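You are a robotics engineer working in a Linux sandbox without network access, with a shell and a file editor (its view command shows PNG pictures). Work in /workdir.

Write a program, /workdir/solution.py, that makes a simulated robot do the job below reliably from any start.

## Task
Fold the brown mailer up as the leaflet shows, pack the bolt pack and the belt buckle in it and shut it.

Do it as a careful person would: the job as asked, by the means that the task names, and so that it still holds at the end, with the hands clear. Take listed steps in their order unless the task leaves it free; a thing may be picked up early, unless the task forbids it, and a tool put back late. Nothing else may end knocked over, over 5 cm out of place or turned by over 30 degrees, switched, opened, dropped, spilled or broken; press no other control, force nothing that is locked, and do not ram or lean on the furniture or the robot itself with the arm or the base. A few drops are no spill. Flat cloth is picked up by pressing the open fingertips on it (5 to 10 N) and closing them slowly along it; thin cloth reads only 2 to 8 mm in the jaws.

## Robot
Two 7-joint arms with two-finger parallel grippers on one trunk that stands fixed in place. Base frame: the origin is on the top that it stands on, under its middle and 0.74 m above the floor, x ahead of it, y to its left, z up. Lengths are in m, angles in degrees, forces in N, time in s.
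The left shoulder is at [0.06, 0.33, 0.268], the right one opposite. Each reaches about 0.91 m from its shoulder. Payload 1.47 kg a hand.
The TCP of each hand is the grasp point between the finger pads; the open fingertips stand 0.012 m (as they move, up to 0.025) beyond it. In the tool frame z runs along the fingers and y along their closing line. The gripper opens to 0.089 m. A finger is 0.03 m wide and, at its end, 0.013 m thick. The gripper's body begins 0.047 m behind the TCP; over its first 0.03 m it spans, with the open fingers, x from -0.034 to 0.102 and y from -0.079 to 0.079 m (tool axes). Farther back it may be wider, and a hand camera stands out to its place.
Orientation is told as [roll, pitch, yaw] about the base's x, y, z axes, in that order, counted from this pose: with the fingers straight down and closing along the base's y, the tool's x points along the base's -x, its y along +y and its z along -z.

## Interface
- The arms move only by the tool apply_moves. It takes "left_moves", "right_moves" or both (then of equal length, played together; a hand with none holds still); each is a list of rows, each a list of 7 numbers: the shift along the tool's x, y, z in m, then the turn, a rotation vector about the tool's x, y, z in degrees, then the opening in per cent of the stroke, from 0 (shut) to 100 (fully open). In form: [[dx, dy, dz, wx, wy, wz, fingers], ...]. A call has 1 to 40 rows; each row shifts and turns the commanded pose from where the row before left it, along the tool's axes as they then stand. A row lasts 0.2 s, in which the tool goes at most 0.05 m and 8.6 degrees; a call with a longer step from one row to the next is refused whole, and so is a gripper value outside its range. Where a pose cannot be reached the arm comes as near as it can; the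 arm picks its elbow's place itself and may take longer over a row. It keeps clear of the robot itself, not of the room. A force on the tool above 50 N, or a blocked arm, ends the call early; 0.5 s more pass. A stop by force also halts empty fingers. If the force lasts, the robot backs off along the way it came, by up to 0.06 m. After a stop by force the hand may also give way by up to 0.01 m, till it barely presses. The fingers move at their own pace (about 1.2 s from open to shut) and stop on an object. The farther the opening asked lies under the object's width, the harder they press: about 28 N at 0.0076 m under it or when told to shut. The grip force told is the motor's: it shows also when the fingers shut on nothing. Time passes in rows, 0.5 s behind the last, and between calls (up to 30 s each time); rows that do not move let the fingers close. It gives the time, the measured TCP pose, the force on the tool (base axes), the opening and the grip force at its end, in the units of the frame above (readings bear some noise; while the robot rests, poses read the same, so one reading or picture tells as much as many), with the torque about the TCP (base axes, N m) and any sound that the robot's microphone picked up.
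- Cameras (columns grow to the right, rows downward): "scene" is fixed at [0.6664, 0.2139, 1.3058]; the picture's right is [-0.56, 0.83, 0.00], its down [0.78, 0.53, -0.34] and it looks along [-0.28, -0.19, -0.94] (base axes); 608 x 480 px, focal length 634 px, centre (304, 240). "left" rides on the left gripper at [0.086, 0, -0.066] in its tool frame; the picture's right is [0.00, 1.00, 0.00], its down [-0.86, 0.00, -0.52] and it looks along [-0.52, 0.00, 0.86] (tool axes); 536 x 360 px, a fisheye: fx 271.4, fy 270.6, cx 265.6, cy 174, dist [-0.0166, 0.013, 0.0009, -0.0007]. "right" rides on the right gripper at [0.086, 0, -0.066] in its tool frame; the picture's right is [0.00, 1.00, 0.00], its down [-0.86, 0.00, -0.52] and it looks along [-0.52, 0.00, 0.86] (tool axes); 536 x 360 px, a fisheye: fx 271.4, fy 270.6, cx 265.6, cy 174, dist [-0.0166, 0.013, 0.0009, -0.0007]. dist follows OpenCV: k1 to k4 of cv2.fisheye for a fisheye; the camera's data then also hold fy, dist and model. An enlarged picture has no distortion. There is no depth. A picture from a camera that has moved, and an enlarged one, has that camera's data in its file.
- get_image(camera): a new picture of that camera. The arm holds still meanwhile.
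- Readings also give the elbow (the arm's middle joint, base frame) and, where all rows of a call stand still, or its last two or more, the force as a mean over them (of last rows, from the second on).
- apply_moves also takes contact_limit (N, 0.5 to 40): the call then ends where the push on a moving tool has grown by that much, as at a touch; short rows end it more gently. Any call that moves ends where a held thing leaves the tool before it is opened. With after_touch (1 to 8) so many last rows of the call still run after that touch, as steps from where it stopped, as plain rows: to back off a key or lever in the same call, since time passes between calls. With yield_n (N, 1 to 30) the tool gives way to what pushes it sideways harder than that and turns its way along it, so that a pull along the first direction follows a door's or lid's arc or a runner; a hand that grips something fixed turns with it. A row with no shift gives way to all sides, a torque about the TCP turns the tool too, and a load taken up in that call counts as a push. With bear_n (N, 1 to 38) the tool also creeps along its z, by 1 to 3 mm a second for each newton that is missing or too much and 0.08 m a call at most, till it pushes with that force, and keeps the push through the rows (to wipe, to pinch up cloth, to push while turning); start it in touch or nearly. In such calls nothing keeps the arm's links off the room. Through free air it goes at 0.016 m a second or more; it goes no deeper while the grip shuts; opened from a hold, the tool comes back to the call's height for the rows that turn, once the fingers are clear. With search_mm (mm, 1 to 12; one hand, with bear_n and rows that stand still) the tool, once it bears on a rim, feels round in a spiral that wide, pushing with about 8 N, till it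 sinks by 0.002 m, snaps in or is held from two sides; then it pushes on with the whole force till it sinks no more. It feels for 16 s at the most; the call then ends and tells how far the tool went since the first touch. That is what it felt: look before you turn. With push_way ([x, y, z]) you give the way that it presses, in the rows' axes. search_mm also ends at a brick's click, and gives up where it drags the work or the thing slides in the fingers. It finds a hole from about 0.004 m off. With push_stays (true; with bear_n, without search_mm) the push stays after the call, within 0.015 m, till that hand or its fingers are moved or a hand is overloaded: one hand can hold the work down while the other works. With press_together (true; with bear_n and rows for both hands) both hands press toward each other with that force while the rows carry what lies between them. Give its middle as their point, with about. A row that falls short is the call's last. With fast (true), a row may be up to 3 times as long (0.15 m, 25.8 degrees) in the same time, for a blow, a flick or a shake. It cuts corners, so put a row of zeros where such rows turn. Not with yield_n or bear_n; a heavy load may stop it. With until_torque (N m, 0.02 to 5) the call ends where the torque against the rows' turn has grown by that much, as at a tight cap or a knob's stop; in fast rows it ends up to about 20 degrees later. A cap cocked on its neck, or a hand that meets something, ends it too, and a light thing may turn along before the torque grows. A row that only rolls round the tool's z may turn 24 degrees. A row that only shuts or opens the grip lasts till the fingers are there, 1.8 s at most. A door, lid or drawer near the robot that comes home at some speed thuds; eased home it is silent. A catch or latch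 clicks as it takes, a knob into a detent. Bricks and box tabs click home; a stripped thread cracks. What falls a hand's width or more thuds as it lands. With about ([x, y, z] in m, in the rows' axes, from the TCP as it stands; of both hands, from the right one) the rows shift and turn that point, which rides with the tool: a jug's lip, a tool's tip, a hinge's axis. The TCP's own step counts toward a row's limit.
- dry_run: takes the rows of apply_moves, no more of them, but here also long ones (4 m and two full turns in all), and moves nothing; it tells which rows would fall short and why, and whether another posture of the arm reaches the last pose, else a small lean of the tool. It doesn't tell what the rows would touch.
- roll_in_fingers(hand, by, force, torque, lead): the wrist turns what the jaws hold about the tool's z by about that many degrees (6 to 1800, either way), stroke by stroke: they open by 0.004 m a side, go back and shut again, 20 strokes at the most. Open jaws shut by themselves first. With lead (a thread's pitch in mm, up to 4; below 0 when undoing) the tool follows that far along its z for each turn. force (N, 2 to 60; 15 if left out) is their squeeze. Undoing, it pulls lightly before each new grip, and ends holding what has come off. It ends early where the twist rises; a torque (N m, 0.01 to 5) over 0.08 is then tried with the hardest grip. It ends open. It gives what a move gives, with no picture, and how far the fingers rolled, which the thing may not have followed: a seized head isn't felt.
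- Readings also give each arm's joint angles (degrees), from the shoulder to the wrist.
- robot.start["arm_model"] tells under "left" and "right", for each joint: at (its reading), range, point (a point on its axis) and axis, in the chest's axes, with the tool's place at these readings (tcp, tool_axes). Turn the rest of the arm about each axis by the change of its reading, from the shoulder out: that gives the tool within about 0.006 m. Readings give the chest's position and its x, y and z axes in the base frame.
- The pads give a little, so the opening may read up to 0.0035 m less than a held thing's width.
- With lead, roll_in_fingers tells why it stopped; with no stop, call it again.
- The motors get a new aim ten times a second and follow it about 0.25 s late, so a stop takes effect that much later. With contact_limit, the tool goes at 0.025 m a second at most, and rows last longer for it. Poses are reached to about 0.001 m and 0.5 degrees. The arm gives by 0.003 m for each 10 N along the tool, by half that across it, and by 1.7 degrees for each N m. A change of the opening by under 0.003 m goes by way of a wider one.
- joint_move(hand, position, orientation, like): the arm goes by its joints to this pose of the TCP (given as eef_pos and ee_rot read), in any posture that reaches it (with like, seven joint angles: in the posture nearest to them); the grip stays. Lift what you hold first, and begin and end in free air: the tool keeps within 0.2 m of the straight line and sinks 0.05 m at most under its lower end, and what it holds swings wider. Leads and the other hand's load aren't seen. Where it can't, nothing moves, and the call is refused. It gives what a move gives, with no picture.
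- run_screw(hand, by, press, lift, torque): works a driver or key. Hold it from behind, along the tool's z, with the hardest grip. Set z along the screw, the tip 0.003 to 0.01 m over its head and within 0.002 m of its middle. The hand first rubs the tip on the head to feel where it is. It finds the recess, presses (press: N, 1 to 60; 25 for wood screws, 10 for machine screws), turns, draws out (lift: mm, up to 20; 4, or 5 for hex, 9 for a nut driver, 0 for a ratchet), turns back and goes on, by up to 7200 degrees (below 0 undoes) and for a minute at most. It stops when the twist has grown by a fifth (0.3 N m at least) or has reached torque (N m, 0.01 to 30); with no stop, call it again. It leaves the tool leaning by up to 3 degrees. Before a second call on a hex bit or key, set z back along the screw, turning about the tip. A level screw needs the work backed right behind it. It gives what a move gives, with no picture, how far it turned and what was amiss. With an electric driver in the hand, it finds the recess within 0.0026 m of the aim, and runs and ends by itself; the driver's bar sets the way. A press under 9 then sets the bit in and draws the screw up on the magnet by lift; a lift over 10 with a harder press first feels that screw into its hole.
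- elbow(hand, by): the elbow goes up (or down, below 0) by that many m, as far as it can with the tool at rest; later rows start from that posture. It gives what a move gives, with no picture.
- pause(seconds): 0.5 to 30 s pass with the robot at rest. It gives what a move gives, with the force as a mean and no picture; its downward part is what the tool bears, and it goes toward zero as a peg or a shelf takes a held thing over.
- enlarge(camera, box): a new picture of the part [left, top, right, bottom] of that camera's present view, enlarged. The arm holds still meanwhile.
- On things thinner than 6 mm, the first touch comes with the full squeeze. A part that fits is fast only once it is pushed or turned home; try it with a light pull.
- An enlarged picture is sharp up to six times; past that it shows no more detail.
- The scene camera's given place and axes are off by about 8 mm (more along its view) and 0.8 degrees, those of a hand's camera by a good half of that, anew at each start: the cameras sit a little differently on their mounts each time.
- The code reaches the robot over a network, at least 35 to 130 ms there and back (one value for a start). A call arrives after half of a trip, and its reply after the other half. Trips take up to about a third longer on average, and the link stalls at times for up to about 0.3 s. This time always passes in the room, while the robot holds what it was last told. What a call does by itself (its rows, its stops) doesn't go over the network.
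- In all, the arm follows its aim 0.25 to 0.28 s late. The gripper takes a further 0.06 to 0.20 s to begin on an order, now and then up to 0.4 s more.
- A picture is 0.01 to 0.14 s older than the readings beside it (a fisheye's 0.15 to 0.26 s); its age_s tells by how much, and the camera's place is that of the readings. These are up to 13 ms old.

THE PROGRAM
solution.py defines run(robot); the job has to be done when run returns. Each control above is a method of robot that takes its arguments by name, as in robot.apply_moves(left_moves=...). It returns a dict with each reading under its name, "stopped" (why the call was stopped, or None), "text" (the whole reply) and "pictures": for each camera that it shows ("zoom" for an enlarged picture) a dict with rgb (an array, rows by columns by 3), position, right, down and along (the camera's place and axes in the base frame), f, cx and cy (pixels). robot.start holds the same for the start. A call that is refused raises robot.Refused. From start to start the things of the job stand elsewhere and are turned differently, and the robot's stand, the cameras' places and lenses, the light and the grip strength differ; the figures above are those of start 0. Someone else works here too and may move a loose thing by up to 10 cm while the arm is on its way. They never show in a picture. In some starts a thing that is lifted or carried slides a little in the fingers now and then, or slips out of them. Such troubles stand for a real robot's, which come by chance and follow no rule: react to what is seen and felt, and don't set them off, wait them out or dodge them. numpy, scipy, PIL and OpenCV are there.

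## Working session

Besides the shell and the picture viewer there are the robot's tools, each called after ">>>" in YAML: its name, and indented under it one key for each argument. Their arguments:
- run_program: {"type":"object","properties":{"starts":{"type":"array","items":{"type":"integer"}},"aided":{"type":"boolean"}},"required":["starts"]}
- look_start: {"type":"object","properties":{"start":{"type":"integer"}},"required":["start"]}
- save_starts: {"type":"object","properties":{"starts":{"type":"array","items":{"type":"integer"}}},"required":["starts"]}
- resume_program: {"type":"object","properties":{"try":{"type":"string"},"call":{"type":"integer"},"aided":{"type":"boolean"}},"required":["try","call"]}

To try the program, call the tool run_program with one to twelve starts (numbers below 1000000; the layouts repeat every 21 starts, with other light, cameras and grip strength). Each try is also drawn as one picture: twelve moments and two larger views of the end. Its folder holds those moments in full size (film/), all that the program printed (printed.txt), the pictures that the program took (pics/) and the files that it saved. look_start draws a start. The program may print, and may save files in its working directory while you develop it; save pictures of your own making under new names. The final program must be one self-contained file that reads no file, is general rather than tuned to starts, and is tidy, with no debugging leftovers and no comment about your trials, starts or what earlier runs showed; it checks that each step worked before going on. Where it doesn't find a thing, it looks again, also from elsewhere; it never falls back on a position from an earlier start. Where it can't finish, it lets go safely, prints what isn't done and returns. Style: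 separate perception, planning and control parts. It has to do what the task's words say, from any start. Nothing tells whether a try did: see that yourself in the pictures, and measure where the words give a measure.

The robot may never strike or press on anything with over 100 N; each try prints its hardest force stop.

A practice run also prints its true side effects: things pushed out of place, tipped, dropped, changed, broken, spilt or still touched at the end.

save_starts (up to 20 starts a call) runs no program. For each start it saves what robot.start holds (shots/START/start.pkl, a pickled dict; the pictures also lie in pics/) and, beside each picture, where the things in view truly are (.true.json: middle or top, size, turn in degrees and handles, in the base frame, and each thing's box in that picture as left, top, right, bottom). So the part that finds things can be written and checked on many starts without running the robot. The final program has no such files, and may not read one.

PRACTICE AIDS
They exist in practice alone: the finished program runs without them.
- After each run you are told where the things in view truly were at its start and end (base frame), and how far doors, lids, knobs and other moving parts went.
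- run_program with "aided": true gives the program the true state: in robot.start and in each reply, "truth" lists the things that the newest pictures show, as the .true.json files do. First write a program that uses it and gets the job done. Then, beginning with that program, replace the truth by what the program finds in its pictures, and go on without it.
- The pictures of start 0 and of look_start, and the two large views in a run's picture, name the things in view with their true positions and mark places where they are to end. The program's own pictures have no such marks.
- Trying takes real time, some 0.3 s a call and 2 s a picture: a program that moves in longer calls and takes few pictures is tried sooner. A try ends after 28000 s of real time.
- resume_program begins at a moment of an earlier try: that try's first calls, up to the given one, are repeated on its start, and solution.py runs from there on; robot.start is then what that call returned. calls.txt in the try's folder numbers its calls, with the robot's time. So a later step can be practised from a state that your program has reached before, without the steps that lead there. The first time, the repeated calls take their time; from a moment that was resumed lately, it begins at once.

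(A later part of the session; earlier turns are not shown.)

```bash
cd /workdir; cat src/e_control.py; cat dev/hook.py; cat dev/mk.sh; cat dev/e0.py
```

```text
# ====================================================================== control

class Arms:
    """Moves the arms and keeps the newest readings."""

    def __init__(self, robot, room):
        self.robot, self.room, self.reply = robot, room, robot.start
        self.aim = {}
        for arm in OTHER:
            self.aim[arm] = self.measured(arm)
        self.clicks = 0
        self.begun = {arm: self.joints(arm) for arm in OTHER}      # the posture in which the present stroke began
        self.shunned = {arm: [] for arm in OTHER}                  # such postures from which the arm did not get through

    def note(self, reply):
        self.reply = reply
        self.clicks += sum(line.count('click') for line in reply['text'].splitlines() if 'heard' in line)

    def measured(self, arm):
        R = Rotation.from_euler('xyz', self.reply[arm + '_ee_rot'], degrees=True).as_matrix() @ FINGERS_DOWN
        width = self.aim[arm].width if arm in self.aim else self.opening(arm)
        return Hand(self.reply[arm + '_eef_pos'], R, width)

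    def joints(self, arm):
        return np.array(self.reply[arm + '_joint angles'], float)

    def opening(self, arm):
        return float(np.clip(self.reply[arm + '_gripper_width'], 0, STROKE))

    def force(self, arm):
        return np.array(self.reply[arm + '_ft_force'], float)

    def rows(self, arm, path):
        rows = []
        for last, hand in zip([self.aim[arm]] + path, path):
            spin = np.degrees(Rotation.from_matrix(last.R.T @ hand.R).as_rotvec())
            rows.append([float(x) for x in (*last.R.T @ (hand.p - last.p), *spin, min(100, 100 * hand.width / STROKE))])
        return {arm + '_moves': rows}

    def gets_through(self, arm, stroke, other_stays=True):
        """Asks the robot itself, and moves nothing."""
        text = self.robot.dry_run(**self.rows(arm, whole(stroke)))['text']
        return 'fall short' not in text or 'other arm' in text and not other_stays

    def move(self, arm, path, step=.012, swing=5, carrying=False, **options):
        """Takes the hand along the path. Tells whether a touch, where one was asked for, ended the move.

        Card may slide out of the fingers, unless the hand is carrying."""
        hands = between([self.aim[arm]] + list(path), step, swing)
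        while hands:
            batch, hands = hands[:40], hands[40:]
            self.note(self.robot.apply_moves(**self.rows(arm, batch), **options))
            self.aim[arm] = batch[-1]
            stopped = self.reply['stopped'] or ''
            short = 'out of reach' in self.reply['text']
            if stopped or short:
                self.aim[arm] = self.measured(arm)
            if short or 'blocked' in stopped:
                self.shunned[arm].append(self.begun[arm])
            if 'changed by as much' in stopped:
                return True
            if 'left the tool' in stopped and not carrying:
                row = re.search(r'row (\d+)', stopped)
                hands = between([self.aim[arm]] + batch[int(row[1]) - 1 if row else -1:] + hands, step, swing)
            elif stopped or short:
                raise Trouble(f'the {arm} arm did not get through: {stopped or "it fell short"}')
        return False

    def reach(self, arm, path, limit=5.):
        """Takes the hand along a path that should be free, and stops if it meets something."""
        if self.move(arm, path, step=.005, contact_limit=limit):
            raise Trouble(f'the {arm} hand has met something in its way')

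    def grip(self, arm, width):
        if abs(width - self.aim[arm].width) > .001:
            self.move(arm, [self.aim[arm].opened(width)])

    def postures(self, arm, paths, other, at, margin):
        """Yields the index of a path and a posture to begin it in, the most comfortable first."""
        for score, index, first in best_postures(self.room, arm, paths, self.joints(arm), other, at):
            if score > margin and (len(paths[index]) == 1 or all(np.abs(first - bad).max() > 20 for bad in self.shunned[arm])):
                yield index, first

    def prepare(self, arm, *strokes, either_way=False, at=AT_WORK, margin=.004, aside=-np.inf, clear_of=None):
        """Brings the hand to the start of one of the strokes, in a posture that suits all of it, and gives that stroke.

        With either_way, the hand may also be turned by half a turn about the fingers. The whole arm starts at least
        `aside` out on its own side, and clear of the other arm as it stands or, with clear_of, as it is going to."""
        if self.in_work(arm):
            self.withdraw(arm)
        if either_way:
            strokes += tuple({name: [hand.flipped() for hand in path] for name, path in s.items()} for s in strokes)
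        paths, other = [whole(stroke) for stroke in strokes], self.joints(OTHER[arm])
        found = self.postures(arm, paths, other if clear_of is None else clear_of, at, margin)
        for index, first in islice((way for way in found if outwards(arm, way[1]) > aside), 6):
            if self.go_to(arm, first, paths[index][0]):
                if len(paths[index]) == 1 or self.gets_through(arm, strokes[index], other_stays=False):
                    return strokes[index]
                self.shunned[arm].append(first)
        raise NoWay(f'the {arm} arm finds no way to its work')

    def prepare_past(self, arm, strokes, at, margin):
        """Like prepare, but the other arm first goes to where it leaves the most room."""
        paths, other = [whole(stroke) for stroke in strokes], OTHER[arm]
        for index, first in islice(self.postures(arm, paths, None, at, margin), 1):
            places = [[hand] for place in parking(other, 0.) for hand in (place, place.flipped())]
            parked = [q for _, _, q in best_postures(self.room, other, places, self.joints(other), first, IN_AIR) if outwards(other, q) > .13]
            if parked and comfort(self.room, arm, follow(arm, first, paths[index])[0], parked[0], at)[0] > margin:
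                self.park(other, first)
                return self.prepare(arm, *strokes, at=at, margin=margin)
        raise NoWay(f'the {arm} arm does not reach its work')

    def park(self, arm, clear_of=None):
        """Takes the arm out of the other's way."""
        places = parking(arm, self.aim[arm].width)
        if clear_of is not None or min(np.linalg.norm(place.p - self.aim[arm].p) for place in places) > .02:
            self.prepare(arm, *(dict(park=[place]) for place in places), either_way=True, at=IN_AIR, aside=.13, clear_of=clear_of)

    def go_to(self, arm, posture, hand):
        """Takes the arm round all obstacles to the posture that has its hand at `hand`. Tells whether there was a way."""
        way = route(self.room, arm, self.joints(arm), posture, self.joints(OTHER[arm]))
        if not way:
            return False
        try:
            for waypoint in way[:-1]:
                self.swing(arm, waypoint)
            self.swing(arm, posture, hand)
        except self.robot.Refused:
            return False
        self.begun[arm] = posture
        self.grip(arm, hand.width)
        return True

    def swing(self, arm, posture, hand=None):
        """Goes to the posture by the joints, with the hand just at `hand` if that is given. A stopped arm goes back."""
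        def go(posture, hand=None):
            (p,), (R,) = tool_pose(arm, posture) if hand is None else ([hand.p], [hand.R])
            self.note(self.robot.joint_move(hand=arm, position=p.tolist(), orientation=roll_pitch_yaw(R), like=posture.tolist()))
            self.aim[arm] = self.measured(arm) if self.reply['stopped'] else Hand(p, R, self.aim[arm].width)
            return self.reply['stopped']
        before = self.joints(arm)
        stopped = go(posture, hand)
        if stopped:
            go(before)
            raise Trouble(f'the {arm} arm was stopped on its way: {stopped}')

    def wait(self, seconds):
        self.note(self.robot.pause(seconds=seconds))

    def feel(self, arm, what, low, high):
        """Checks by the opening that the shut fingers hold what they should."""
        if self.opening(arm) > high:
            self.wait(1)
        if not low < self.opening(arm) < high:
            raise Trouble(f'the {arm} hand has not got {what}')

    def in_work(self, arm):
        return self.room.depth_in_work(self.aim[arm].p) > .008

    def withdraw(self, arm):
        """Opens the fingers and draws the hand out of the work, backwards or else upwards."""
        self.grip(arm, min(STROKE, max(self.opening(arm) + .012, .035)))
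        back = -self.aim[arm].R[:, 2]
        for way in (back, UP, unit(UP + U), unit(back + UP)):
            try:
                self.move(arm, [self.aim[arm].shifted(.08 * way)], step=.008)
            except (Trouble, self.robot.Refused) as trouble:
                print(trouble)
            if not self.in_work(arm):
                return
        raise Trouble(f'the {arm} hand does not come free')


class Eyes:
    """Takes the hands' cameras to where they see things."""

    def __init__(self, arms):
        self.arms, self.mounts = arms, {arm: np.zeros(6) for arm in OTHER}

    def picture(self, arm):
        self.arms.wait(.5)
        data = self.arms.robot.get_image(camera=arm)['pictures'][arm]
        return Picture(data, self.mounts[arm], robot_spheres(self.arms.reply))

    def pictures(self, arm, target, bearings, distance, rolls=(0, 180, 90, -90)):
        """Pictures of the target, from each of the bearings that the arm can reach."""
        for azimuth, elevation in bearings:
            views = [view_stroke(np.array(target), azimuth, elevation, distance, roll, self.arms.aim[arm].width) for roll in rolls]
            try:
                self.arms.prepare(arm, *views, at=IN_AIR, margin=.015)
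                yield self.picture(arm)
            except NoWay:
                continue

    def calibrate(self, arm, mailer):
        """Finds the flat blank, and from several views of it how the camera truly sits on the hand. Gives the pictures."""
        views = ((-.11, (0, -30)), (0, (-100, -140, -70)), (.11, (0, -30)), (0, (100, 50)))
        for elevations in ((73, 60), (56, 66)):
            pictures = []
            for y, azimuths in views:
                bearings = [(handedness(arm) * a, e) for e in elevations for a in azimuths]
                pictures += islice(self.pictures(arm, (.22, handedness(arm) * y, 0), bearings, .38, rolls=(0,)), 1)
            self.mounts[arm][:] = 0
            if len(pictures) > 1:
                search(mailer, pictures, np.arange(.06, .38, .016), np.arange(-.26, .27, .016), range(0, 360, 9))
                if fit(mailer, pictures, mount=self.mounts[arm]) > .6:
                    return pictures
        raise Trouble('the flat blank is not found')

    def find_mailer(self, mailer, azimuth, folds):
        target = mailer.frame.to_base((0, .03, .02))
        bearings = [(azimuth + a, e) for a, e in ((0, 62), (30, 66), (-30, 66), (0, 48), (70, 70), (-70, 70))]
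        if not any(locate_mailer(mailer, picture, folds) for picture in self.pictures('right', target, bearings, .36)):
            raise Trouble('the mailer is not found')

    def find_item(self, item, box, middles):
        """Looks for the item round each of these places, with the arm of that side."""
        for middle in middles:
            arm = 'left' if middle[1] > box.y + .05 else 'right'
            away = np.degrees(np.arctan2(middle[1] - SHOULDER[arm][1], middle[0] - SHOULDER[arm][0]))
            bearings = [(away + a, e) for a, e in ((0, 73), (60, 73), (-60, 73), (0, 55), (90, 55), (-90, 55))]
            self.arms.park(OTHER[arm])
            for picture in islice(self.pictures(arm, (*middle[:2], 0), bearings, .32), 2):
                if locate_item(item, picture, middle, .16, box):
                    return
        raise Trouble(f'the {item.name} is not found')
import pickle, sys
NP = [0]; JOB = []
def true_pose(r):
    """Pose of the mailer from all pivots that ride with the floor."""
    m = truth(r, 'brown mailer')
    return np.array([*m['centre'][:2], m['yaw']]) if m else None
def _picture(self, arm):
    self.arms.wait(.5)
    reply = self.arms.robot.get_image(camera=arm); data = reply['pictures'][arm]; NP[0] += 1
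    job = JOB[0]; self.last = reply
    pickle.dump(dict(arm=arm, data=data, reading={k: v for k, v in self.arms.reply.items() if k not in ('pictures', 'truth')}, truth=reply.get('truth', []),
                     mount=self.mounts[arm].copy(), mailer=job.mailer.values.copy(), items=[(i.values.copy(), i.level) for i in job.items],
                     who=[sys._getframe(k).f_code.co_name for k in range(1, 6)]), open('p%02d.pkl' % NP[0], 'wb'))
    return Picture(data, self.mounts[arm], robot_spheres(self.arms.reply))
Eyes.picture = _picture
_init = Job.__init__
def _job(self, robot): _init(self, robot); JOB.append(self)
Job.__init__ = _job
def _wrap(cls, name, after):
    f = getattr(cls, name)
    def g(self, *a, **k):
        try: out = f(self, *a, **k)
        except BaseException as e:
            after(self, a, k, e); raise
        after(self, a, k, out); return out
    setattr(cls, name, g)
def _caller(n=3):
    f = sys._getframe(n); names = []
    while f and len(names) < 2:
        if f.f_code.co_name not in ('g', 'right', 'grip', '<genexpr>'): names.append(f.f_code.co_name)
        f = f.f_back
    return '<'.join(names)
NC = [0]; LAST = ['']
def _note(self, a, k, out):
    r = self.reply; NC[0] += 1
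    if r['stopped']: trace('   STOP', r['stopped'][:160])
    for l in r['text'].splitlines():
        if 'heard' in l: trace('   ', l[:100])
_wrap(Arms, 'note', _note)
def _changes(r):
    now = dict(w.split('=') for w in state(r).split() if '=' in w); old = LAST[0] or {}
    if not now: return ''
    LAST[0] = {**old, **now}; m = truth(r, 'brown mailer')
    things = ''
    for n in ('bolt pack', 'belt buckle'):
        t = truth(r, n)
        if t and LAST[0].get(n) != t['centre']: LAST[0][n] = t['centre']; things += f"{n[5:]}{t['centre']}y{t['yaw']:.0f}t{t['tilt']} "
    return things + (f"M{m['centre'][0]:.3f},{m['centre'][1]:.3f},{m['yaw']:.0f}" + (f" tilt{m['tilt']}" if m['tilt'] else '') if m else '') + ' ' + ' '.join(f'{k}={v}' for k, v in now.items() if abs(float(v) - float(old.get(k, 0))) > 1)
def _move(self, a, k, out):
    arm = a[0]; r = self.reply
    trace('  t%.0f %s %s %s F%s w%.4f %s %s' % (r['t'], arm[0], _caller(), sys._getframe(2).f_locals.get('name', '') if sys._getframe(2).f_code.co_name == 'right' else '', np.round(self.force(arm)).astype(int), self.opening(arm), _changes(r), out if out else ''))
_wrap(Arms, 'move', _move)
def _prepare(self, a, k, out):
    trace('  t%.0f %s prepare %s' % (self.reply['t'], a[0][0], _caller()), out if isinstance(out, BaseException) else np.round(self.joints(a[0])).astype(int))
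_wrap(Arms, 'prepare', _prepare)
KEY = lambda k: SHORT({'front': 'front wall', 'back': 'back wall', 'tuck': 'tuck flap'}.get(k, k)) if isinstance(k, str) else ('r' if k[1] > 0 else 'l') + SHORT({'outer': 'outer wall', 'top': 'wall top', 'inner': 'inner wall', 'wing': 'lid wing'}.get(k[0], k[0]))
def _found(self, a, k, out):
    M = a[0] if isinstance(a[0], Mailer) else a[1]; r = self.last; T = true_pose(r); tr = {SHORT(t['name']): t['now'] for t in r.get('truth', []) if 'now' in t and 'mailer' in t['name']}
    trace(' SEEN p%02d' % NP[0], M.values[:3].round(4), 'err', None if T is None else np.r_[(M.values[:2] - T[:2]) * 1000, wrap(M.values[2] - T[2])].round(1),
          ' '.join('%s=%.0f/%s' % (KEY(k), M[k], '%.0f' % tr[KEY(k)] if KEY(k) in tr else '?') for k in PANELS if k != 'floor' and (M[k] or abs(tr.get(KEY(k), 0)) > 2)), out if isinstance(out, BaseException) else '')
_wrap(Eyes, 'find_mailer', _found); _wrap(Eyes, 'calibrate', _found)
def _item(self, a, k, out):
    it = a[0]; t = truth(self.last, it.name)
    trace(' SEEN p%02d' % NP[0], it.name, it.values.round(4), it.level, 'err', t and np.r_[(it.values[:2] - t['centre'][:2]) * 1000, wrap(it.values[2] - t['yaw'])].round(1), out or '')
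_wrap(Eyes, 'find_item', _item)
_fit = fit
def fit(body, pictures, folds=(), mount=None):
    q = _fit(body, pictures, folds, mount); trace('   fit p%02d %s %.2f' % (NP[0], body.name, q), '' if mount is None else (mount * 1000).round(1)); return q
_steps = Job.steps; STOP = [99]; FIRST = [0]
def steps(self):
    def logged(i, name, step):
        def f(*a):
            trace('STEP %d %s t%.0f' % (i, name, self.arms.reply['t']), 'room %.3f %.3f' % (self.room.front, self.room.end) if i == 1 else '')
            pickle.dump(dict(t=self.arms.reply['t'], fixed=[self.mailer.keys.index(k) for k in self.mailer.fixed], mailer=self.mailer.values, items=[(it.values, it.level) for it in self.items], room=(self.room.front, self.room.end), mounts=self.eyes.mounts,
                             shift=self.shift, bulge=self.bulge, side=self.side, aim={h: (a.p, a.R, a.width) for h, a in self.arms.aim.items()},
                             hold=self.hold and (self.hold.args[0].__dict__, self.hold.keywords)), open('s%02d_%d.pkl' % (i, self.arms.reply['t']), 'wb'))
            try: step(*a)
            except BaseException as e: trace('TROUBLE', repr(e)); raise
        return f
    return [(name, folds, logged(i, name, step), *a) for i, (name, folds, step, *a) in enumerate(_steps(self))][FIRST[0]:STOP[0]]
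Job.steps = steps
def _restore(self, robot):
    _job(self, robot)
    t = robot.start.get('t', 0)
    if t < 1: return
    s = min(STATES, key=lambda s: abs(s['t'] - t) + 50 * np.linalg.norm(np.subtract(s['aim']['right'][0], robot.start['right_eef_pos'])))
    trace('RESUMED at', t, 'state', s['t'], s['step'])
    self.mailer.values[:] = s['mailer']; self.mailer.fixed = {self.mailer.keys[i] for i in s['fixed']} if 'fixed' in s else {k for k in PANELS if self.mailer[k] == 90 and k != 'front'}
    for it, (v, l) in zip(self.items, s['items']): it.values[:] = v; it.level = l
    self.arms.room = Room(*s['room'])
    for h in OTHER:
        self.eyes.mounts[h][:] = s['mounts'][h]; p, R, w = s['aim'][h]; self.arms.aim[h] = Hand(p, np.array(R), w)
    self.shift, self.bulge, self.side = s['shift'], s['bulge'], s['side']
    if s['hold']:
        f, kw = s['hold']; self.hold = partial(holder, Frame(f['x'], f['y'], f['yaw'], f['side']), **kw)
    self.mind(); FIRST[0] = s['step']; self.eyes.last = robot.start
Job.__init__ = _restore
def _through(self, arm, stroke, other_stays=True):
    text = self.robot.dry_run(**self.rows(arm, whole(stroke)))['text']
    if 'short' in text: trace('   DRY', len(whole(stroke)), np.round(self.joints(arm)), text[:260])
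    return 'fall short' not in text or 'other arm' in text and not other_stays
_move0 = Arms.move
def _predicting(self, arm, path, *a, **k):
    q0, aim = self.joints(arm), self.aim[arm]
    try: return _move0(self, arm, path, *a, **k)
    finally:
        q = self.joints(arm); T = follow(arm, q0, [aim] + list(path))[0][:, 0]
        if np.linalg.norm(self.aim[arm].p - path[-1].p) < .001 and np.abs(T[-1] - q).max() > 8 or self.reply['stopped'] and 'blocked' in self.reply['stopped']:
            trace('   DEV', np.round(q0), np.round(T[-1]), np.round(q), 'J4max %.0f' % T[:, 3].max())
        g = self.room.gaps(arm, q, None)[:8].min()
        if g < .012: trace('   NEAR %.3f' % g, np.round(q))
Arms.move = _predicting
Arms.gets_through = _through
def _short(self, a, k, out):
    for l in self.reply['text'].splitlines():
        if 'out of reach' in l: trace('   SHORT', l[:200])
_wrap(Arms, 'note', _short)
#!/bin/bash
cd /workdir; cat src/[a-f]_*.py dev/dbg.py dev/states.py dev/hook.py dev/$1.py > solution.py
```

```bash
cd /workdir; cat src/f_job.py; cat dev/fake.py dev/t19.py; cat dev/e0.py dev/dbg.py
```

```text
# ====================================================================== the job

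class Job:
    """The steps of the job. The left hand holds the mailer and the right hand folds it."""

    def __init__(self, robot):
        self.arms = Arms(robot, Room())
        self.eyes = Eyes(self.arms)
        self.mailer, self.items = Mailer(), [bolt_pack(), belt_buckle()]
        self.shift, self.bulge = 0., (0, 0)
        self.side = 0          # the side of the mailer that faces the right arm, once it is at a work place
        self.clicks_before = {}    # for each side wall that has been begun
        self.hold = None       # while the left hand holds the front wall: its pose for an angle of that wall

    @property
    def room(self):
        return self.arms.room

    @property
    def box(self):
        return self.mailer.frame

    def steps(self):
        """Each step: its name, the folds to look at again before another try, the method and its arguments."""
        pack, buckle = self.items
        return [('measuring the table', None, self.measure_table),
                ('looking round', None, self.survey),
                ('folding the front wall', None, self.raise_front_wall),
                ('folding the back wall', ['back', 'lid'], self.raise_back_wall),
                ('folding the first ears', [], self.fold_ears, 1),
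                ('setting the back wall upright', ['back', 'lid'], self.tilt_lid, True),
                ('locking the first side wall', [], self.roll_wall, 1),
                ('laying the lid back', ['lid'], self.tilt_lid, False),
                ('turning the mailer round', None, self.turn_round, 1),
                ('folding the second ears', [], self.fold_ears, -1),
                ('locking the second side wall', [], self.roll_wall, -1),
                ('folding the tuck flap', ['lid', 'tuck'], self.fold_tuck, -1),
                ('folding the first wing', ['lid', ('wing', -1)], self.fold_wing, -1, False),
                ('turning the mailer back', None, self.turn_round, -1),
                ('packing the bolt pack', [], self.pack, pack, .03),
                ('packing the belt buckle', [], self.pack, buckle, -.031),
                ('folding the second wing', ['lid', ('wing', 1)], self.fold_wing, 1, True),
                ('shutting the lid', ['lid', 'tuck'], self.shut)]

    # ------------------------------------------------------------------ helpers

    def right(self, stroke, *names, **options):
        for name in names:
            self.arms.move('right', stroke[name], **options)

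    def pinch(self, stroke, what):
        """Goes the stroke's approach and shuts the right hand on a single layer of card."""
        self.right(stroke, 'approach')
        self.arms.grip('right', 0)
        self.arms.feel('right', what, .0015, .006)

    def mind(self):
        """Has the arms keep clear of the mailer as it stands now."""
        placed = self.mailer.placements()
        self.room.work = [('tray', self.box.axes, self.box.origin, ((-.145, -.07, -1), (.145, .07, .07)))]
        self.room.work += [('lid', *placed[i], self.mailer.slabs[i].bounds) for i in self.mailer.branch('lid')]

    def look(self, *folds):
        """Sees where the mailer is, and how the named folds stand."""
        self.mind()
        azimuth = self.box.yaw + {1: -20, -1: 200}[self.side] if self.side else -45
        self.eyes.find_mailer(self.mailer, azimuth, folds)
        self.mind()

    def check(self, folds):
        """`folds` gives the angle that each fold should have now and the least that will do."""
        for key, (angle, _) in folds.items():
            self.mailer[key] = angle
        self.look(*folds)
        for key, (_, least) in folds.items():
            if self.mailer[key] < least:
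                raise Trouble(f'the {key if isinstance(key, str) else key[0]} panel stands at {self.mailer[key]:.0f} degrees')

    def take_hold(self, side, **grip):
        """Has the left hand hold the mailer by its front wall, upright, at the work place for this side.

        Where the left hand cannot fetch the mailer, the right hand brings it."""
        goal = work_place(self.room, side, self.shift)
        for _ in range(7):
            by = wrap(goal.yaw - self.box.yaw)
            there = np.linalg.norm(goal.origin - self.box.origin) < (.02 if self.hold else .01) and abs(by) < (7 if self.hold else 4)
            if self.hold and self.hold.keywords == grip and there and self.arms.opening('left') > .0015:
                return
            if self.hold:
                self.let_go()
                self.look('front')
                continue
            frames = [self.box] + ([] if there else slide(self.box, goal, by, (0, 0) if self.side else self.bulge))
            frames, angle = [frame.mirrored(side) for frame in frames], min(self.mailer['front'], 86)
            self.arms.park('right')
            try:
                arm, stroke = 'left', self.arms.prepare('left', carry_stroke(frames, angle, grip), margin=.005 if there else .012)
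            except NoWay:
                self.arms.park('left')
                arm, stroke = 'right', self.arms.prepare('right', carry_stroke(frames, angle, dict(u=.035, lean=0)), either_way=True)
            try:
                self.arms.reach(arm, stroke['approach'])
                self.arms.grip(arm, 0)
                self.arms.feel(arm, 'the front wall', .0015, .006)
                self.arms.move(arm, stroke['carry'], step=.02, carrying=True)
                self.mailer.put(frames[-1])
                self.mailer['front'], self.side = 90, side
                if arm == 'left':
                    self.hold = partial(holder, frames[-1], **grip)
                else:
                    self.arms.move(arm, stroke['leave'], step=.02)
                    self.mailer['front'] = angle
            except Trouble as trouble:
                print(trouble)
                self.arms.withdraw(arm)
                self.arms.park(arm)
            self.look('front')
        raise Trouble('the mailer does not come to its work place')

    def recover(self):
        """After trouble, sets down what a hand carries and takes the hands out of the work; the holding hand stays."""
        for arm in ('right',) if self.hold else ('right', 'left'):
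            hand = self.arms.aim[arm]
            if hand.width == 0 and self.arms.opening(arm) > .035:
                with suppress(Trouble):
                    self.arms.move(arm, [hand.shifted((.025 - hand.p[2]) * UP)], step=.005, contact_limit=4.)
                self.arms.withdraw(arm)
            elif self.room.gaps(arm, self.arms.joints(arm), None).min() < .015:
                self.arms.withdraw(arm)

    def let_go(self):
        if self.hold:
            hold, self.hold = self.hold, None
            self.arms.move('left', [hold(87)])
            self.arms.grip('left', .056)
            self.mailer['front'] = 90 if self.mailer.fixed else 65
            self.arms.move('left', [self.arms.aim['left'].backed(.08)], step=.02)
            self.arms.park('left')

    # ------------------------------------------------------------------ steps

    def measure_table(self):
        """Measures the right camera and the table, which tells where the shelf is. Till then the left arm keeps still."""
        pictures = list(islice(self.eyes.pictures('right', (.2, .22, 0), [(-90, 45), (-110, 45), (-70, 40), (-90, 32)], .52), 1))
        pictures += self.eyes.calibrate('right', self.mailer)
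        self.arms.room = Room(table_edge(pictures, 0, np.arange(-.4, .36, .004)), table_edge(pictures, 1, np.arange(.12, .3, .002)))

    def survey(self):
        """Measures the left camera and finds the things to be packed."""
        self.arms.park('right')
        self.eyes.calibrate('left', self.mailer)
        for item, first in zip(self.items, (-1, 1)):
            self.eyes.find_item(item, self.box, [(.2, first * y) for y in (.31, -.31, 0)])
        self.arms.park('left')

    def drag(self):
        goal = pinch_place(self.room, self.box)
        for u in (-.125, .125, 0) if abs(wrap(goal.yaw - self.box.yaw)) > 8 else (0, -.125):
            try:
                stroke = self.arms.prepare('right', drag_stroke(self.room, self.box, goal, u), either_way=True, margin=.012)
                break
            except NoWay:
                continue
        else:
            raise NoWay('the right arm does not reach the blank')
        self.right(stroke, 'approach', step=.02)
        if self.arms.move('right', [self.arms.aim['right'].shifted(-.012 * UP)], step=.003, contact_limit=2.):
            sink = self.arms.aim['right'].p - stroke['drag'][0].p - .002 * UP
            self.arms.move('right', [hand.shifted(sink) for hand in stroke['drag']], step=.008, swing=4)
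            self.mailer.put(stroke_end(self.box, stroke['drag']))
        self.arms.move('right', [self.arms.aim['right'].backed(.1)], step=.02)

    def reach_front_wall(self):
        """Draws the blank forward and round till a finger can get under its front wall. Gives the stroke that folds it."""
        for _ in range(10):
            self.look('front')
            angle = self.mailer['front']
            if self.box.to_base(on_front_wall(.06, 0, .036))[0] > self.room.front + .02 or angle > 25:
                try:
                    strokes = [front_wall_stroke(self.box, skew - self.box.yaw, angle) for skew in (42, 50, 58)]
                    return self.arms.prepare('right', *strokes, margin=.02)
                except NoWay:
                    pass
            self.drag()
        raise Trouble('the blank does not follow the fingers')

    def raise_front_wall(self):
        stroke = self.reach_front_wall()
        self.pinch(stroke, 'the front wall')
        self.right(stroke, 'fold', 'ease', 'leave')
        self.check({'front': (72, 50)})
        self.shift, self.bulge = way_round(self.room, self.box, self.items)

    def raise_back_wall(self):
        self.take_hold(1, lean=4)
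        stroke = self.arms.prepare('right', back_wall_stroke(self.box, *self.lid_angles()))
        self.pinch(stroke, 'the wing')
        self.right(stroke, 'lift')
        self.arms.move('left', [self.hold(85), self.hold(80)])
        self.right(stroke, 'fold')
        self.arms.wait(10)
        self.right(stroke, 'ease', 'leave')
        self.arms.move('left', [self.hold(85), self.hold(90)])
        self.mailer['lid'] = -38
        self.check({'back': (84, 70), 'lid': (-38, -90)})

    def fold_ears(self, side):
        self.take_hold(side)
        box = self.box.mirrored(side)
        for out in (-1, 1):
            stroke = self.arms.prepare('right', ear_stroke(box, out))
            self.right(stroke, 'approach', 'fold')
            self.arms.wait(10)
            self.right(stroke, 'leave')
        self.check({('front ear', side): (88, 55), ('back ear', side): (88, 55)})

    def tilt_lid(self, upright):
        """A lid that leans back draws the back wall with it, whose ear then stands too high for the first side wall."""
        self.take_hold(1)
        stroke = self.arms.prepare('right', lid_tilt_stroke(self.box, *self.lid_angles(), upright))
        self.pinch(stroke, 'the wing')
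        self.right(stroke, 'fold')
        self.arms.wait(.5 if upright else 8)
        self.right(stroke, 'ease', 'leave')
        self.check({'back': (84, 78), 'lid': (0, -20)} if upright else {'lid': (-38, -90)})

    def roll_wall(self, side):
        self.take_hold(side)
        stroke = self.arms.prepare('right', side_wall_stroke(self.box.mirrored(side), side in self.clicks_before))
        clicks = self.clicks_before.setdefault(side, self.arms.clicks)
        self.mailer['outer', side], self.mailer['top', side], self.mailer['inner', side] = 55, 60, 40
        self.right(stroke, 'approach', 'lift')
        for _ in range(3):
            self.right(stroke, 'crease', step=.004)
            self.arms.wait(4)
            self.right(stroke, 'ease', 'roll', step=.006)
            if self.arms.opening('right') < .039 and self.arms.force('right')[2] < 9:
                break
            self.arms.move('right', stroke['roll'][::-1] + stroke['ease'][-1:], step=.006)
        else:
            raise Trouble('the side wall does not roll in')
        self.right(stroke, 'squeeze', step=.002)
        self.arms.feel('right', 'the rolled side wall', .006, .013)
        self.right(stroke, 'draw', step=.002)
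        self.right(stroke, 'release')
        firm_presses = 0
        for shift in (0, 0, .002, -.002):
            press, leave = ([hand.shifted(self.box.axes @ (side * shift, 0, 0)) for hand in stroke[name]] for name in ('press', 'leave'))
            self.arms.move('right', press, step=.004)
            firm_presses += self.arms.force('right')[2] > 15
            self.arms.move('right', leave)
            if firm_presses == 2:
                break
        if self.arms.clicks < clicks + 2:
            raise Trouble('the tabs of the side wall have not clicked')
        self.mailer.fix({(name, side): 90 for name in ('outer', 'top', 'inner', 'front ear', 'back ear')} | {'front': 90, 'back': 85})
        self.look()

    def turn_round(self, side):
        """Turns the mailer by a finished side wall, the lid passing outside, till the other side is at hand."""
        self.let_go()
        self.look()
        goal = work_place(self.room, -side, self.shift)
        goal = Frame(max(goal.x, .26), goal.y, goal.yaw)
        frames = slide(self.box, goal, -side * ((side * (self.box.yaw - goal.yaw) + 90) % 360 - 90))
        stroke = self.arms.prepare('right', turn_stroke(self.box.mirrored(side), frames), either_way=True)
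        self.arms.reach('right', stroke['approach'])
        self.arms.grip('right', 0)
        self.arms.feel('right', 'the side wall', .006, .014)
        self.right(stroke, 'carry', step=.02, swing=7, carrying=True)
        self.right(stroke, 'leave')
        self.mailer.put(goal)
        self.side = -side
        self.look()

    def lid_angles(self):
        return self.mailer['back'], self.mailer['back'] + self.mailer['lid']

    def fold_tuck(self, side):
        stroke = self.arms.prepare('right', tuck_stroke(self.box.mirrored(side), *self.lid_angles()))
        self.pinch(stroke, 'the tuck flap')
        self.right(stroke, 'fold')
        self.arms.wait(3)
        self.right(stroke, 'ease', 'leave')
        self.check({'tuck': (62, 40)})

    def fold_wing(self, side, last):
        """Folds a wing of the lid so that it stays. After the last one, the lid is tipped forwards."""
        self.take_hold(side, **(dict(reach=.036) if last else {}))
        box = self.box.mirrored(side)
        if self.mailer['wing', side] < 25:
            stroke = self.arms.prepare('right', wing_bend_stroke(box, *self.lid_angles()))
            self.pinch(stroke, 'the wing')
            self.right(stroke, 'fold', 'ease', 'leave')
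        stroke = self.arms.prepare('right', wing_squeeze_stroke(box, *self.lid_angles(), last))
        self.right(stroke, 'approach', 'sweep', 'squeeze')
< truncated lines 299-464 >
... in OTHER:
            p,R=s.cmd[h]; at=f'pos="{vs([p])}" quat="{vs([Rotation.from_matrix(R).as_quat(scalar_first=True)])}"'; c='contype="2" conaffinity="1" '
            G+=f'<body name="m{h}" mocap="true" {at}/><body name="{h}" {at} gravcomp="1"><freejoint/><inertial pos="0 0 0" mass="1" diaginertia=".01 .01 .01"/>'
            for n,pos,size in(('palm','0 0 -.062','.03 .036 .015'),('body','0 0 -.12','.037 .05 .05'),('knuckle','0 0 -.062','.012 .079 .015'),('cam','.086 0 -.068','.016 .016 .016'),('box','-.06 0 -.1','.023 .022 .022'),('wrist','0 0 -.22','.038 .038 .05')):
                G+=f'<geom name="{h[0]}.{n}" type="box" pos="{pos}" size="{size}" {c} friction="{mu}"/>'
            for k in(1,-1):
                G+=f'<body gravcomp="1"><inertial pos="0 0 0" mass=".05" diaginertia="1e-4 1e-4 1e-4"/><joint name="{h}y{k}" type="slide" axis="0 {k} 0" damping="40" armature=".3"/><joint name="{h}z{k}" type="slide" axis="0 0 1" damping="150" armature=".5"/><geom name="{h[0]}.f{k:+d}" type="mesh" mesh="f{k}" {c} friction="{mu}"/><geom name="{h[0]}.pad{k:+d}" type="box" pos="0 {k*.0018} -.019" size=".015 .002 .019" {c} friction=".69" condim="4"/></body>'
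                ACT+=f'<position name="{h}y{k}" joint="{h}y{k}" kp="7400" forcerange="-28 28"/><position name="{h}z{k}" joint="{h}z{k}" kp="60000"/>'
            G+='</body>'; E+=f'<joint joint1="{h}y1" joint2="{h}y-1" solref=".003 1"/>'
        s.m=mujoco.MjModel.from_xml_string(f'<mujoco><option timestep=".001" integrator="implicitfast" cone="elliptic" impratio="10"><flag multiccd="enable"/></option><default><geom solref=".003 1" solimp=".98 .999 .001"/></default><asset>{A}</asset><worldbody><geom name="table" type="box" pos="{s.C[0]-.5} {s.C[1]-1} -.02" size=".5 1 .02" friction="{mu}"/>{card}{G}</worldbody><equality>{E}</equality><actuator>{ACT}</actuator></mujoco>')
        s.d=mujoco.MjData(s.m); s.J=[s.m.joint(p[0]).id for p in PAN[1:]]; s.qa=s.m.jnt_qposadr[s.J]; s.L=np.array([p[5] for p in PAN[1:]]); s.mx=np.full(len(s.J),6.); s.th0=np.zeros(len(s.J)); s.lock=set()
        for k,mxv in (ang or {}).items():
            i=[SHORT(p[0]) for p in PAN[1:]].index(k); s.mx[i]=mxv; s.th0[i]=.6*mxv-2; s.d.qpos[s.qa[i]]=np.radians(s.th0[i]+2)
            if mxv==90 and k[1:] in('ow','wt','iw'): s.lock.add(k[0]); s.d.qpos[s.qa[i]]=np.pi/2
            if mxv<0: s.mx[i]=60; s.th0[i]=mxv; s.d.qpos[s.qa[i]]=np.radians(mxv)
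            if mxv==91: s.d.qpos[s.qa[i]]=np.pi/2; s.mx[i]=150; s.th0[i]=88
        s.aim={h:s.cmd[h] for h in OTHER}; s.w={h:.089 for h in OTHER}; s.F={h:np.zeros(3) for h in OTHER}; s.film=[]; s.quiet=False
        for h in OTHER:
            for k in(1,-1): s.d.joint(f'{h}y{k}').qpos=.0445; s.d.joint(f'{h}z{k}').qpos=.012
        s.ids={h:(s.m.body(h).id,s.m.joint(s.m.body(h).jntadr[0]).qposadr[0],s.m.body(h).dofadr[0],[s.m.actuator(f'{h}{a}{k}').id for a in'yz' for k in(1,-1)],s.m.joint(f'{h}y1').qposadr[0]) for h in OTHER}
        mujoco.mj_forward(s.m,s.d); s.run(.5); s.start=s.reply(None)
    def run(s,T):
        s.t+=T
        if not s.physics:
            for h in OTHER: s.aim[h]=s.cmd[h]; s.w[h]=s.g[h]; s.teleport(h)
            return
        d=s.d;m=s.m
        for _ in range(int(round(T/.004))):
            th=np.degrees(d.qpos[s.qa]); s.mx=np.maximum(s.mx,th); span=np.maximum(.55*s.mx,6)
            s.th0=np.clip(s.th0,th-span,th+27.5); s.th0+=np.maximum(.6*th-2-s.th0,0)*(th>0)*.004/3; k=s.L*1.05/np.radians(span); rest=s.th0.copy()
            for n in('l','r'):
                I=[i for i,p in enumerate(PAN[1:]) if SHORT(p[0]) in(n+'ow',n+'wt',n+'iw')]
                e=d.body(('left' if n=='l' else 'right')+' inner wall'); f=d.body('floor'); P=f.xmat.reshape(3,3).T@(e.xpos+e.xmat.reshape(3,3)@[.2235*(1 if n=='r' else -1),0,0]-f.xpos)
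                if abs(abs(P[0])-.0863)<.002 and P[2]<.006 and th[I].sum()>250: s.lock.add(n)
                if n in s.lock: k[I]=3; rest[I]=90
            m.jnt_stiffness[s.J]=k; m.qpos_spring[s.qa]=np.radians(rest)
            for h in OTHER:
                b,qa,da,act,fy=s.ids[h]; p,R=s.aim[h]; P,Q=s.cmd[h]
                if s.aim[h] is not s.cmd[h]: s.aim[h]=(p+(P-p)*.04,R@Rotation.from_rotvec(Rotation.from_matrix(R.T@Q).as_rotvec()*.04).as_matrix())
                p,R=s.aim[h]; Rn=d.xmat[b].reshape(3,3); e=Rn.T@R
                F=5000*(p-d.qpos[qa:qa+3]); d.qfrc_applied[da:da+3]=F-140*d.qvel[da:da+3]; s.F[h]=.9*s.F[h]-.1*d.qfrc_applied[da:da+3]
                d.qfrc_applied[da+3:da+6]=34*.5*np.array([e[2,1]-e[1,2],e[0,2]-e[2,0],e[1,0]-e[0,1]])-1.1*d.qvel[da+3:da+6]
                g=s.g[h] if s.g[h]>0 else -.006; s.w[h]+=np.clip(g-s.w[h],-.0003,.0003); d.ctrl[act[:2]]=s.w[h]/2; d.ctrl[act[2:]]=finger_reach(max(0,2*d.qpos[fy]))
            mujoco.mj_step(m,d,4)
        f=np.zeros(6)
        for i in range(d.ncon):
            a,b=(m.geom(g).name for g in d.contact[i].geom)
            if ('.' in a)!=('.' in b):
                mujoco.mj_contactForce(m,d,i,f); a,b=(a,b) if '.' in a else (b,a); k=a+':'+SHORT(b); s.seen[k]=max(s.seen.get(k,0),f[0])
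    def teleport(s,h):
        b,qa,da,act,fy=s.ids[h]; s.aim[h]=s.cmd[h]; s.d.qpos[qa:qa+3]=s.cmd[h][0]; s.d.qpos[qa+3:qa+7]=Rotation.from_matrix(s.cmd[h][1]).as_quat(scalar_first=True); mujoco.mj_kinematics(s.m,s.d)
    def pose(s,h): b=s.d.body(h); return b.xpos.copy(),b.xmat.reshape(3,3).copy()
    def reply(s,stopped):
        r={'t':s.t,'stopped':stopped,'text':'heard: click' if len(s.lock)>getattr(s,'nl',9) or not s.physics else '','pictures':{}}
        for h in OTHER:
            p,R=s.pose(h); r.update({h+'_eef_pos':p,h+'_ee_rot':Rotation.from_matrix(R@FINGERS_DOWN).as_euler('xyz',degrees=True),h+'_ft_force':s.F[h].copy(),h+'_gripper_width':2*s.d.qpos[s.ids[h][4]] if s.physics else s.g[h],h+'_joint angles':s.q[h]})
        f=s.d.body('floor'); R=f.xmat.reshape(3,3)
        r['truth']=s.things+[{'name':'brown mailer','centre':[round(float(x),3) for x in f.xpos],'yaw':np.degrees(np.arctan2(R[1,0],R[0,0])),'tilt':int(np.degrees(np.arccos(min(1,R[2,2]))))}]+[{'name':'brown mailer '+p[0],'now':np.degrees(s.d.qpos[a])} for p,a in zip(PAN[1:],s.qa)]
        if not s.quiet and s.t>.6 and s.physics: print(state(r),'|',' '.join('%s=%.0f'%kv for kv in s.seen.items() if kv[1]>.3),'LOCK'+''.join(s.lock) if s.lock else '')
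        s.seen={}; s.nl=len(s.lock); return r
    def apply_moves(s,left_moves=None,right_moves=None,contact_limit=None,bear_n=None,push_stays=False,**kw):
        W={h:m for h,m in(('left',left_moves),('right',right_moves)) if m}; stopped=None; F0={h:s.F[h].copy() for h in W}
        def bear():
            for _ in range(200):
                e={h:bear_n+s.F[h]@s.cmd[h][1][:,2] for h in W}
                for h in W: p,R=s.cmd[h]; s.cmd[h]=(p+R[:,2]*np.clip(e[h]*.002,-.016,.016)*.04,R)
                s.run(.04)
                if max(map(abs,e.values()))<1: break
        if bear_n and s.physics: bear()
        for i in range(len(next(iter(W.values())))):
            a={h:s.cmd[h] for h in W}
            for h in W:
                row=np.array(W[h][i]); assert np.linalg.norm(row[:3])<=.05 and np.linalg.norm(row[3:6])<=8.6
                s.g[h]=row[6]*.00089
            n=10 if not contact_limit else max(10,int(max(np.linalg.norm(W[h][i][:3]) for h in W)/.0005))
            for j in range(1,n+1) if s.physics else [n]:
                for h in W: row=np.array(W[h][i]); p,R=a[h]; s.cmd[h]=(p+R@row[:3]*j/n,R@Rotation.from_rotvec(np.radians(row[3:6])*j/n).as_matrix())
                s.run(.02 if s.physics else .2)
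                if contact_limit and any(np.linalg.norm(s.F[h]-F0[h])>contact_limit for h in W): stopped='changed by as much'
                if any(np.linalg.norm(s.F[h])>50 for h in W): stopped='force'
                if stopped: break
            if all(not any(W[h][i][:6]) for h in W):
                for _ in range(18):
                    if any(abs(s.w[h]-(s.g[h] or -.006))>1e-4 for h in W) and s.physics: s.run(.1)
            for h in W:
                q,ok=solve(h,Hand(*s.cmd[h],0),s.q[h],10); s.q[h]=q[0]; g=s.room.gap(h,q,s.q[OTHER[h]],AT_WORK)[0]; s.mingap=min(s.mingap,g)
                if not ok[0] or g<.003: print('  !! kin',h,ok,'%.3f'%g,np.round(q[0]))
            if stopped:
                for h in W: s.cmd[h]=s.pose(h)
                break
        s.run(.5); s.snap(); return s.reply(stopped)
    def joint_move(s,hand,position,orientation,like):
        s.cmd[hand]=(np.array(position),Rotation.from_euler('xyz',orientation,degrees=True).as_matrix()@FINGERS_DOWN); s.t+=np.abs(like-s.q[hand]).max()/50; s.q[hand]=np.array(like); s.teleport(hand); s.run(.1); q=s.quiet; s.quiet=True; r=s.reply(None); s.quiet=q; return r
    def pause(s,seconds):
        s.run(min(seconds,1)); s.t+=max(0,seconds-1); th=np.degrees(s.d.qpos[s.qa]); s.th0+=np.maximum(.6*th-2-s.th0,0)*(th>0)*(1-np.exp(-max(0,seconds-1)/3)); s.run(.2); return s.reply(None)
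    def snap(s): s.film.append((s.d.geom_xpos.copy(),s.d.geom_xmat.copy()))
    def draw(s,idx,az=-30,el=30,centre=None,scale=1300,cols=4,size=(320,300)):
        from scipy.spatial import ConvexHull
        m=s.m; w=bearing(az,el); rt=unit(np.cross(UP,w)); up=np.cross(w,rt); rows=-(-len(idx)//cols); out=Image.new('RGB',(size[0]*cols,size[1]*rows))
        for n,k in enumerate(idx):
            X,Rm=s.film[k]; c=np.array(centre if centre is not None else X[1]+[0,0,.05]); zb=np.full(size[::-1],-9.); im=np.full((size[1],size[0],3),230,np.uint8); gy,gx=np.mgrid[:size[1],:size[0]]
                if m.geom_type[g]==7: i=m.geom_dataid[g]; V=m.mesh_vert[m.mesh_vertadr[i]:][:m.mesh_vertnum[i]].astype(float)
                else: V=np.array([(a,b,e) for a in(-1,1) for b in(-1,1) for e in(-1,1)])*m.geom_size[g]
                V=V@Rm[g].reshape(3,3).T+X[g]-c; H=ConvexHull(V); nm=m.geom(g).name; col=np.array((110,150,200) if g==0 else (200,90,90) if nm[:2]=='l.' else (90,170,90) if nm[:2]=='r.' else (230,175,110) if 'ear' not in nm and 'wing' not in nm and 'inner' not in nm else (240,215,130))
                for T,e in zip(H.simplices,H.equations):
                    if e[:3]@w<1e-3: continue
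                    P=np.c_[size[0]/2+scale*V[T]@rt,size[1]/2-scale*V[T]@up]; mk=np.zeros(size[::-1],np.uint8); cv2.fillConvexPoly(mk,np.round(P*16).astype(np.int32),1,shift=4); yy,xx=np.nonzero(mk)
                    z=-(e[3]+(xx-size[0]/2)/scale*(e[:3]@rt)-(yy-size[1]/2)/scale*(e[:3]@up))/(e[:3]@w); z=np.minimum(z,(V[T]@w).max()); ok=z>zb[yy,xx]; zb[yy[ok],xx[ok]]=z[ok]; im[yy[ok],xx[ok]]=col*(.7+.3*e[:3]@unit([.5,-.3,1]))
            I=Image.fromarray(im); ImageDraw.Draw(I).text((3,3),str(k),fill=(0,0,0)); out.paste(I,(n%cols*size[0],n//cols*size[1]))
        out.save('/workdir/pics/a.png')
Fake.dry_run = lambda s, **k: {'text': 'every row is in reach'}
# kinematic dry run of the whole job on saved starts
exec(open("/workdir/dev/off.py").read()); exec(open("/workdir/dev/fake.py").read()); import time,io,contextlib
from multiprocessing import Pool
def one(s):
    global table_edge,fit,search,locate_mailer,locate_item,best_postures
    R=Fake(s,physics=False); r=start(s); T={n:truth(r,n) for n in('brown mailer','bolt pack','belt buckle')}; buf=io.StringIO(); seen=set(); t0=time.time(); low={}
    for n in T:
        if T[n] is None: T[n]={'centre':[.2,.38 if 'buck' in n else -.25],'yaw':30}
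    def put(b,n):
        if n not in seen: b.put(Frame(*T[n]['centre'][:2],T[n]['yaw'])); seen.add(n)
        return True
    table_edge=lambda p,a,o:CORNER[s%21][a]; fit=lambda *a,**k:1; search=lambda m,*a:put(m,'brown mailer'); locate_mailer=lambda *a:True; locate_item=lambda it,*a:put(it,it.name)
    Eyes.picture=lambda e,a:None; Arms.feel=lambda *a:None; Arms.opening=lambda a,h:max(.003,a.reply[h+'_gripper_width']) if a.reply[h+'_gripper_width']<.03 else .03
    _am=R.apply_moves
    def am(**k):
        o=_am(**k); o['text']='heard: click, click'
        if k.get('contact_limit')==2.: o['stopped']='changed by as much'
        return o
    R.apply_moves=am
    def prep(a,arm,*st,**k):
        who=sys._getframe(1).f_code.co_name
        q0=a.joints(arm); t1=time.time()
        try: o=_prep(a,arm,*st,**k)
        except NoWay:
            print('-'+who[:6]+arm[0]+'%.0f'%(time.time()-t1),end=' ')
            if who=='park': print(np.round(q0))
            if who not in('pictures','prepare_past','drag','park'): why(a.room,arm,sum(st[0].values(),[]),a.joints(arm),a.joints(OTHER[arm]))
            raise
        c=comfort(a.room,arm,follow(arm,a.joints(arm),sum(o.values(),[]))[0],a.joints(OTHER[arm]),k.get('at',AT_WORK))[0]
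        if os.environ.get('V') and arm[0] in os.environ['V']: print('\n',who,arm[0],np.round(q0),'->',np.round(a.joints(arm)),'%.0f %.1fs'%(1000*c,time.time()-t1),end='')
        if c<.015: print('%s:%s=%.0f'%(who,arm[0],1000*c),end=' ')
        if who=='prepare_past': f=sys._getframe(2).f_locals; print(*(('PICK',arm[0],f['lean'],f['way'],'box' if f['packed'] else 'spot') if 'lean' in f else ('SHOVE',arm[0])),end=' ')
        if who=='drag': print('drag',sys._getframe(1).f_locals['u'],end=' ')
        if who=='take_hold' and not low: low[1]=1; print('shift',sys._getframe(1).f_locals['self'].shift,sys._getframe(1).f_locals['self'].bulge,end=' ')
        return o
    Arms.prepare=prep
    with contextlib.redirect_stdout(buf): run(R)
    return '%d t=%.0f cpu=%.0f gap=%.3f '%(s,R.t,time.time()-t0,R.mingap)+buf.getvalue().strip()[:3000 if os.environ.get('V') else 700]
if __name__=='__main__':
    for o in Pool(2,maxtasksperchild=1).imap(one,eval(sys.argv[1])): print(o,flush=True)



LOG = open('log.txt', 'w')
np.set_printoptions(precision=4, suppress=True, linewidth=200)
def trace(*a):
    print(*a, file=LOG, flush=True)
def truth(r, name):
    for t in r.get('truth', []):
        if t['name'] == name: return t
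SHORT = lambda n: ''.join(w[0] for w in n.replace('brown mailer ', '').split())
def state(r):
    m = truth(r, 'brown mailer')
    return 't%.0f ' % r.get('t', 0) + (f"M{m['centre']} y{m['yaw']:.0f} t{m['tilt']} " if m else '') + ' '.join(f"{SHORT(t['name'])}={t['now']:.0f}" for t in sorted(r.get('truth', []), key=lambda t: t['name']) if 'now' in t and abs(t['now']) > 0.9 and 'mailer' in t['name'])
def true_frame(r):
    m = truth(r, 'brown mailer'); return Frame(*m['centre'][:2], m['yaw'])
CAM = {}
def zoom(robot, X, rad):
    if not CAM: CAM.update(robot.start['pictures']['scene'] if 'scene' in robot.start.get('pictures', {}) else robot.get_image(camera='scene')['pictures']['scene'])
    p = CAM; d = np.array(X) - p['position']; z = d @ p['along']
    c = np.array([p['cx'] + p['f'] * (d @ p['right']) / z, p['cy'] + p['f'] * (d @ p['down']) / z]); h = min(239, rad * p['f'] / np.linalg.norm(d)); w = h * 608 / 480
    c = np.clip(c, [w, h], [608 - w, 480 - h])
    return robot.enlarge(camera='scene', box=[int(c[0] - w), int(c[1] - h), int(c[0] + w), int(c[1] + h)])
Room.gap = lambda *a, **k: Room.gaps(*a, **k).min(0)
```

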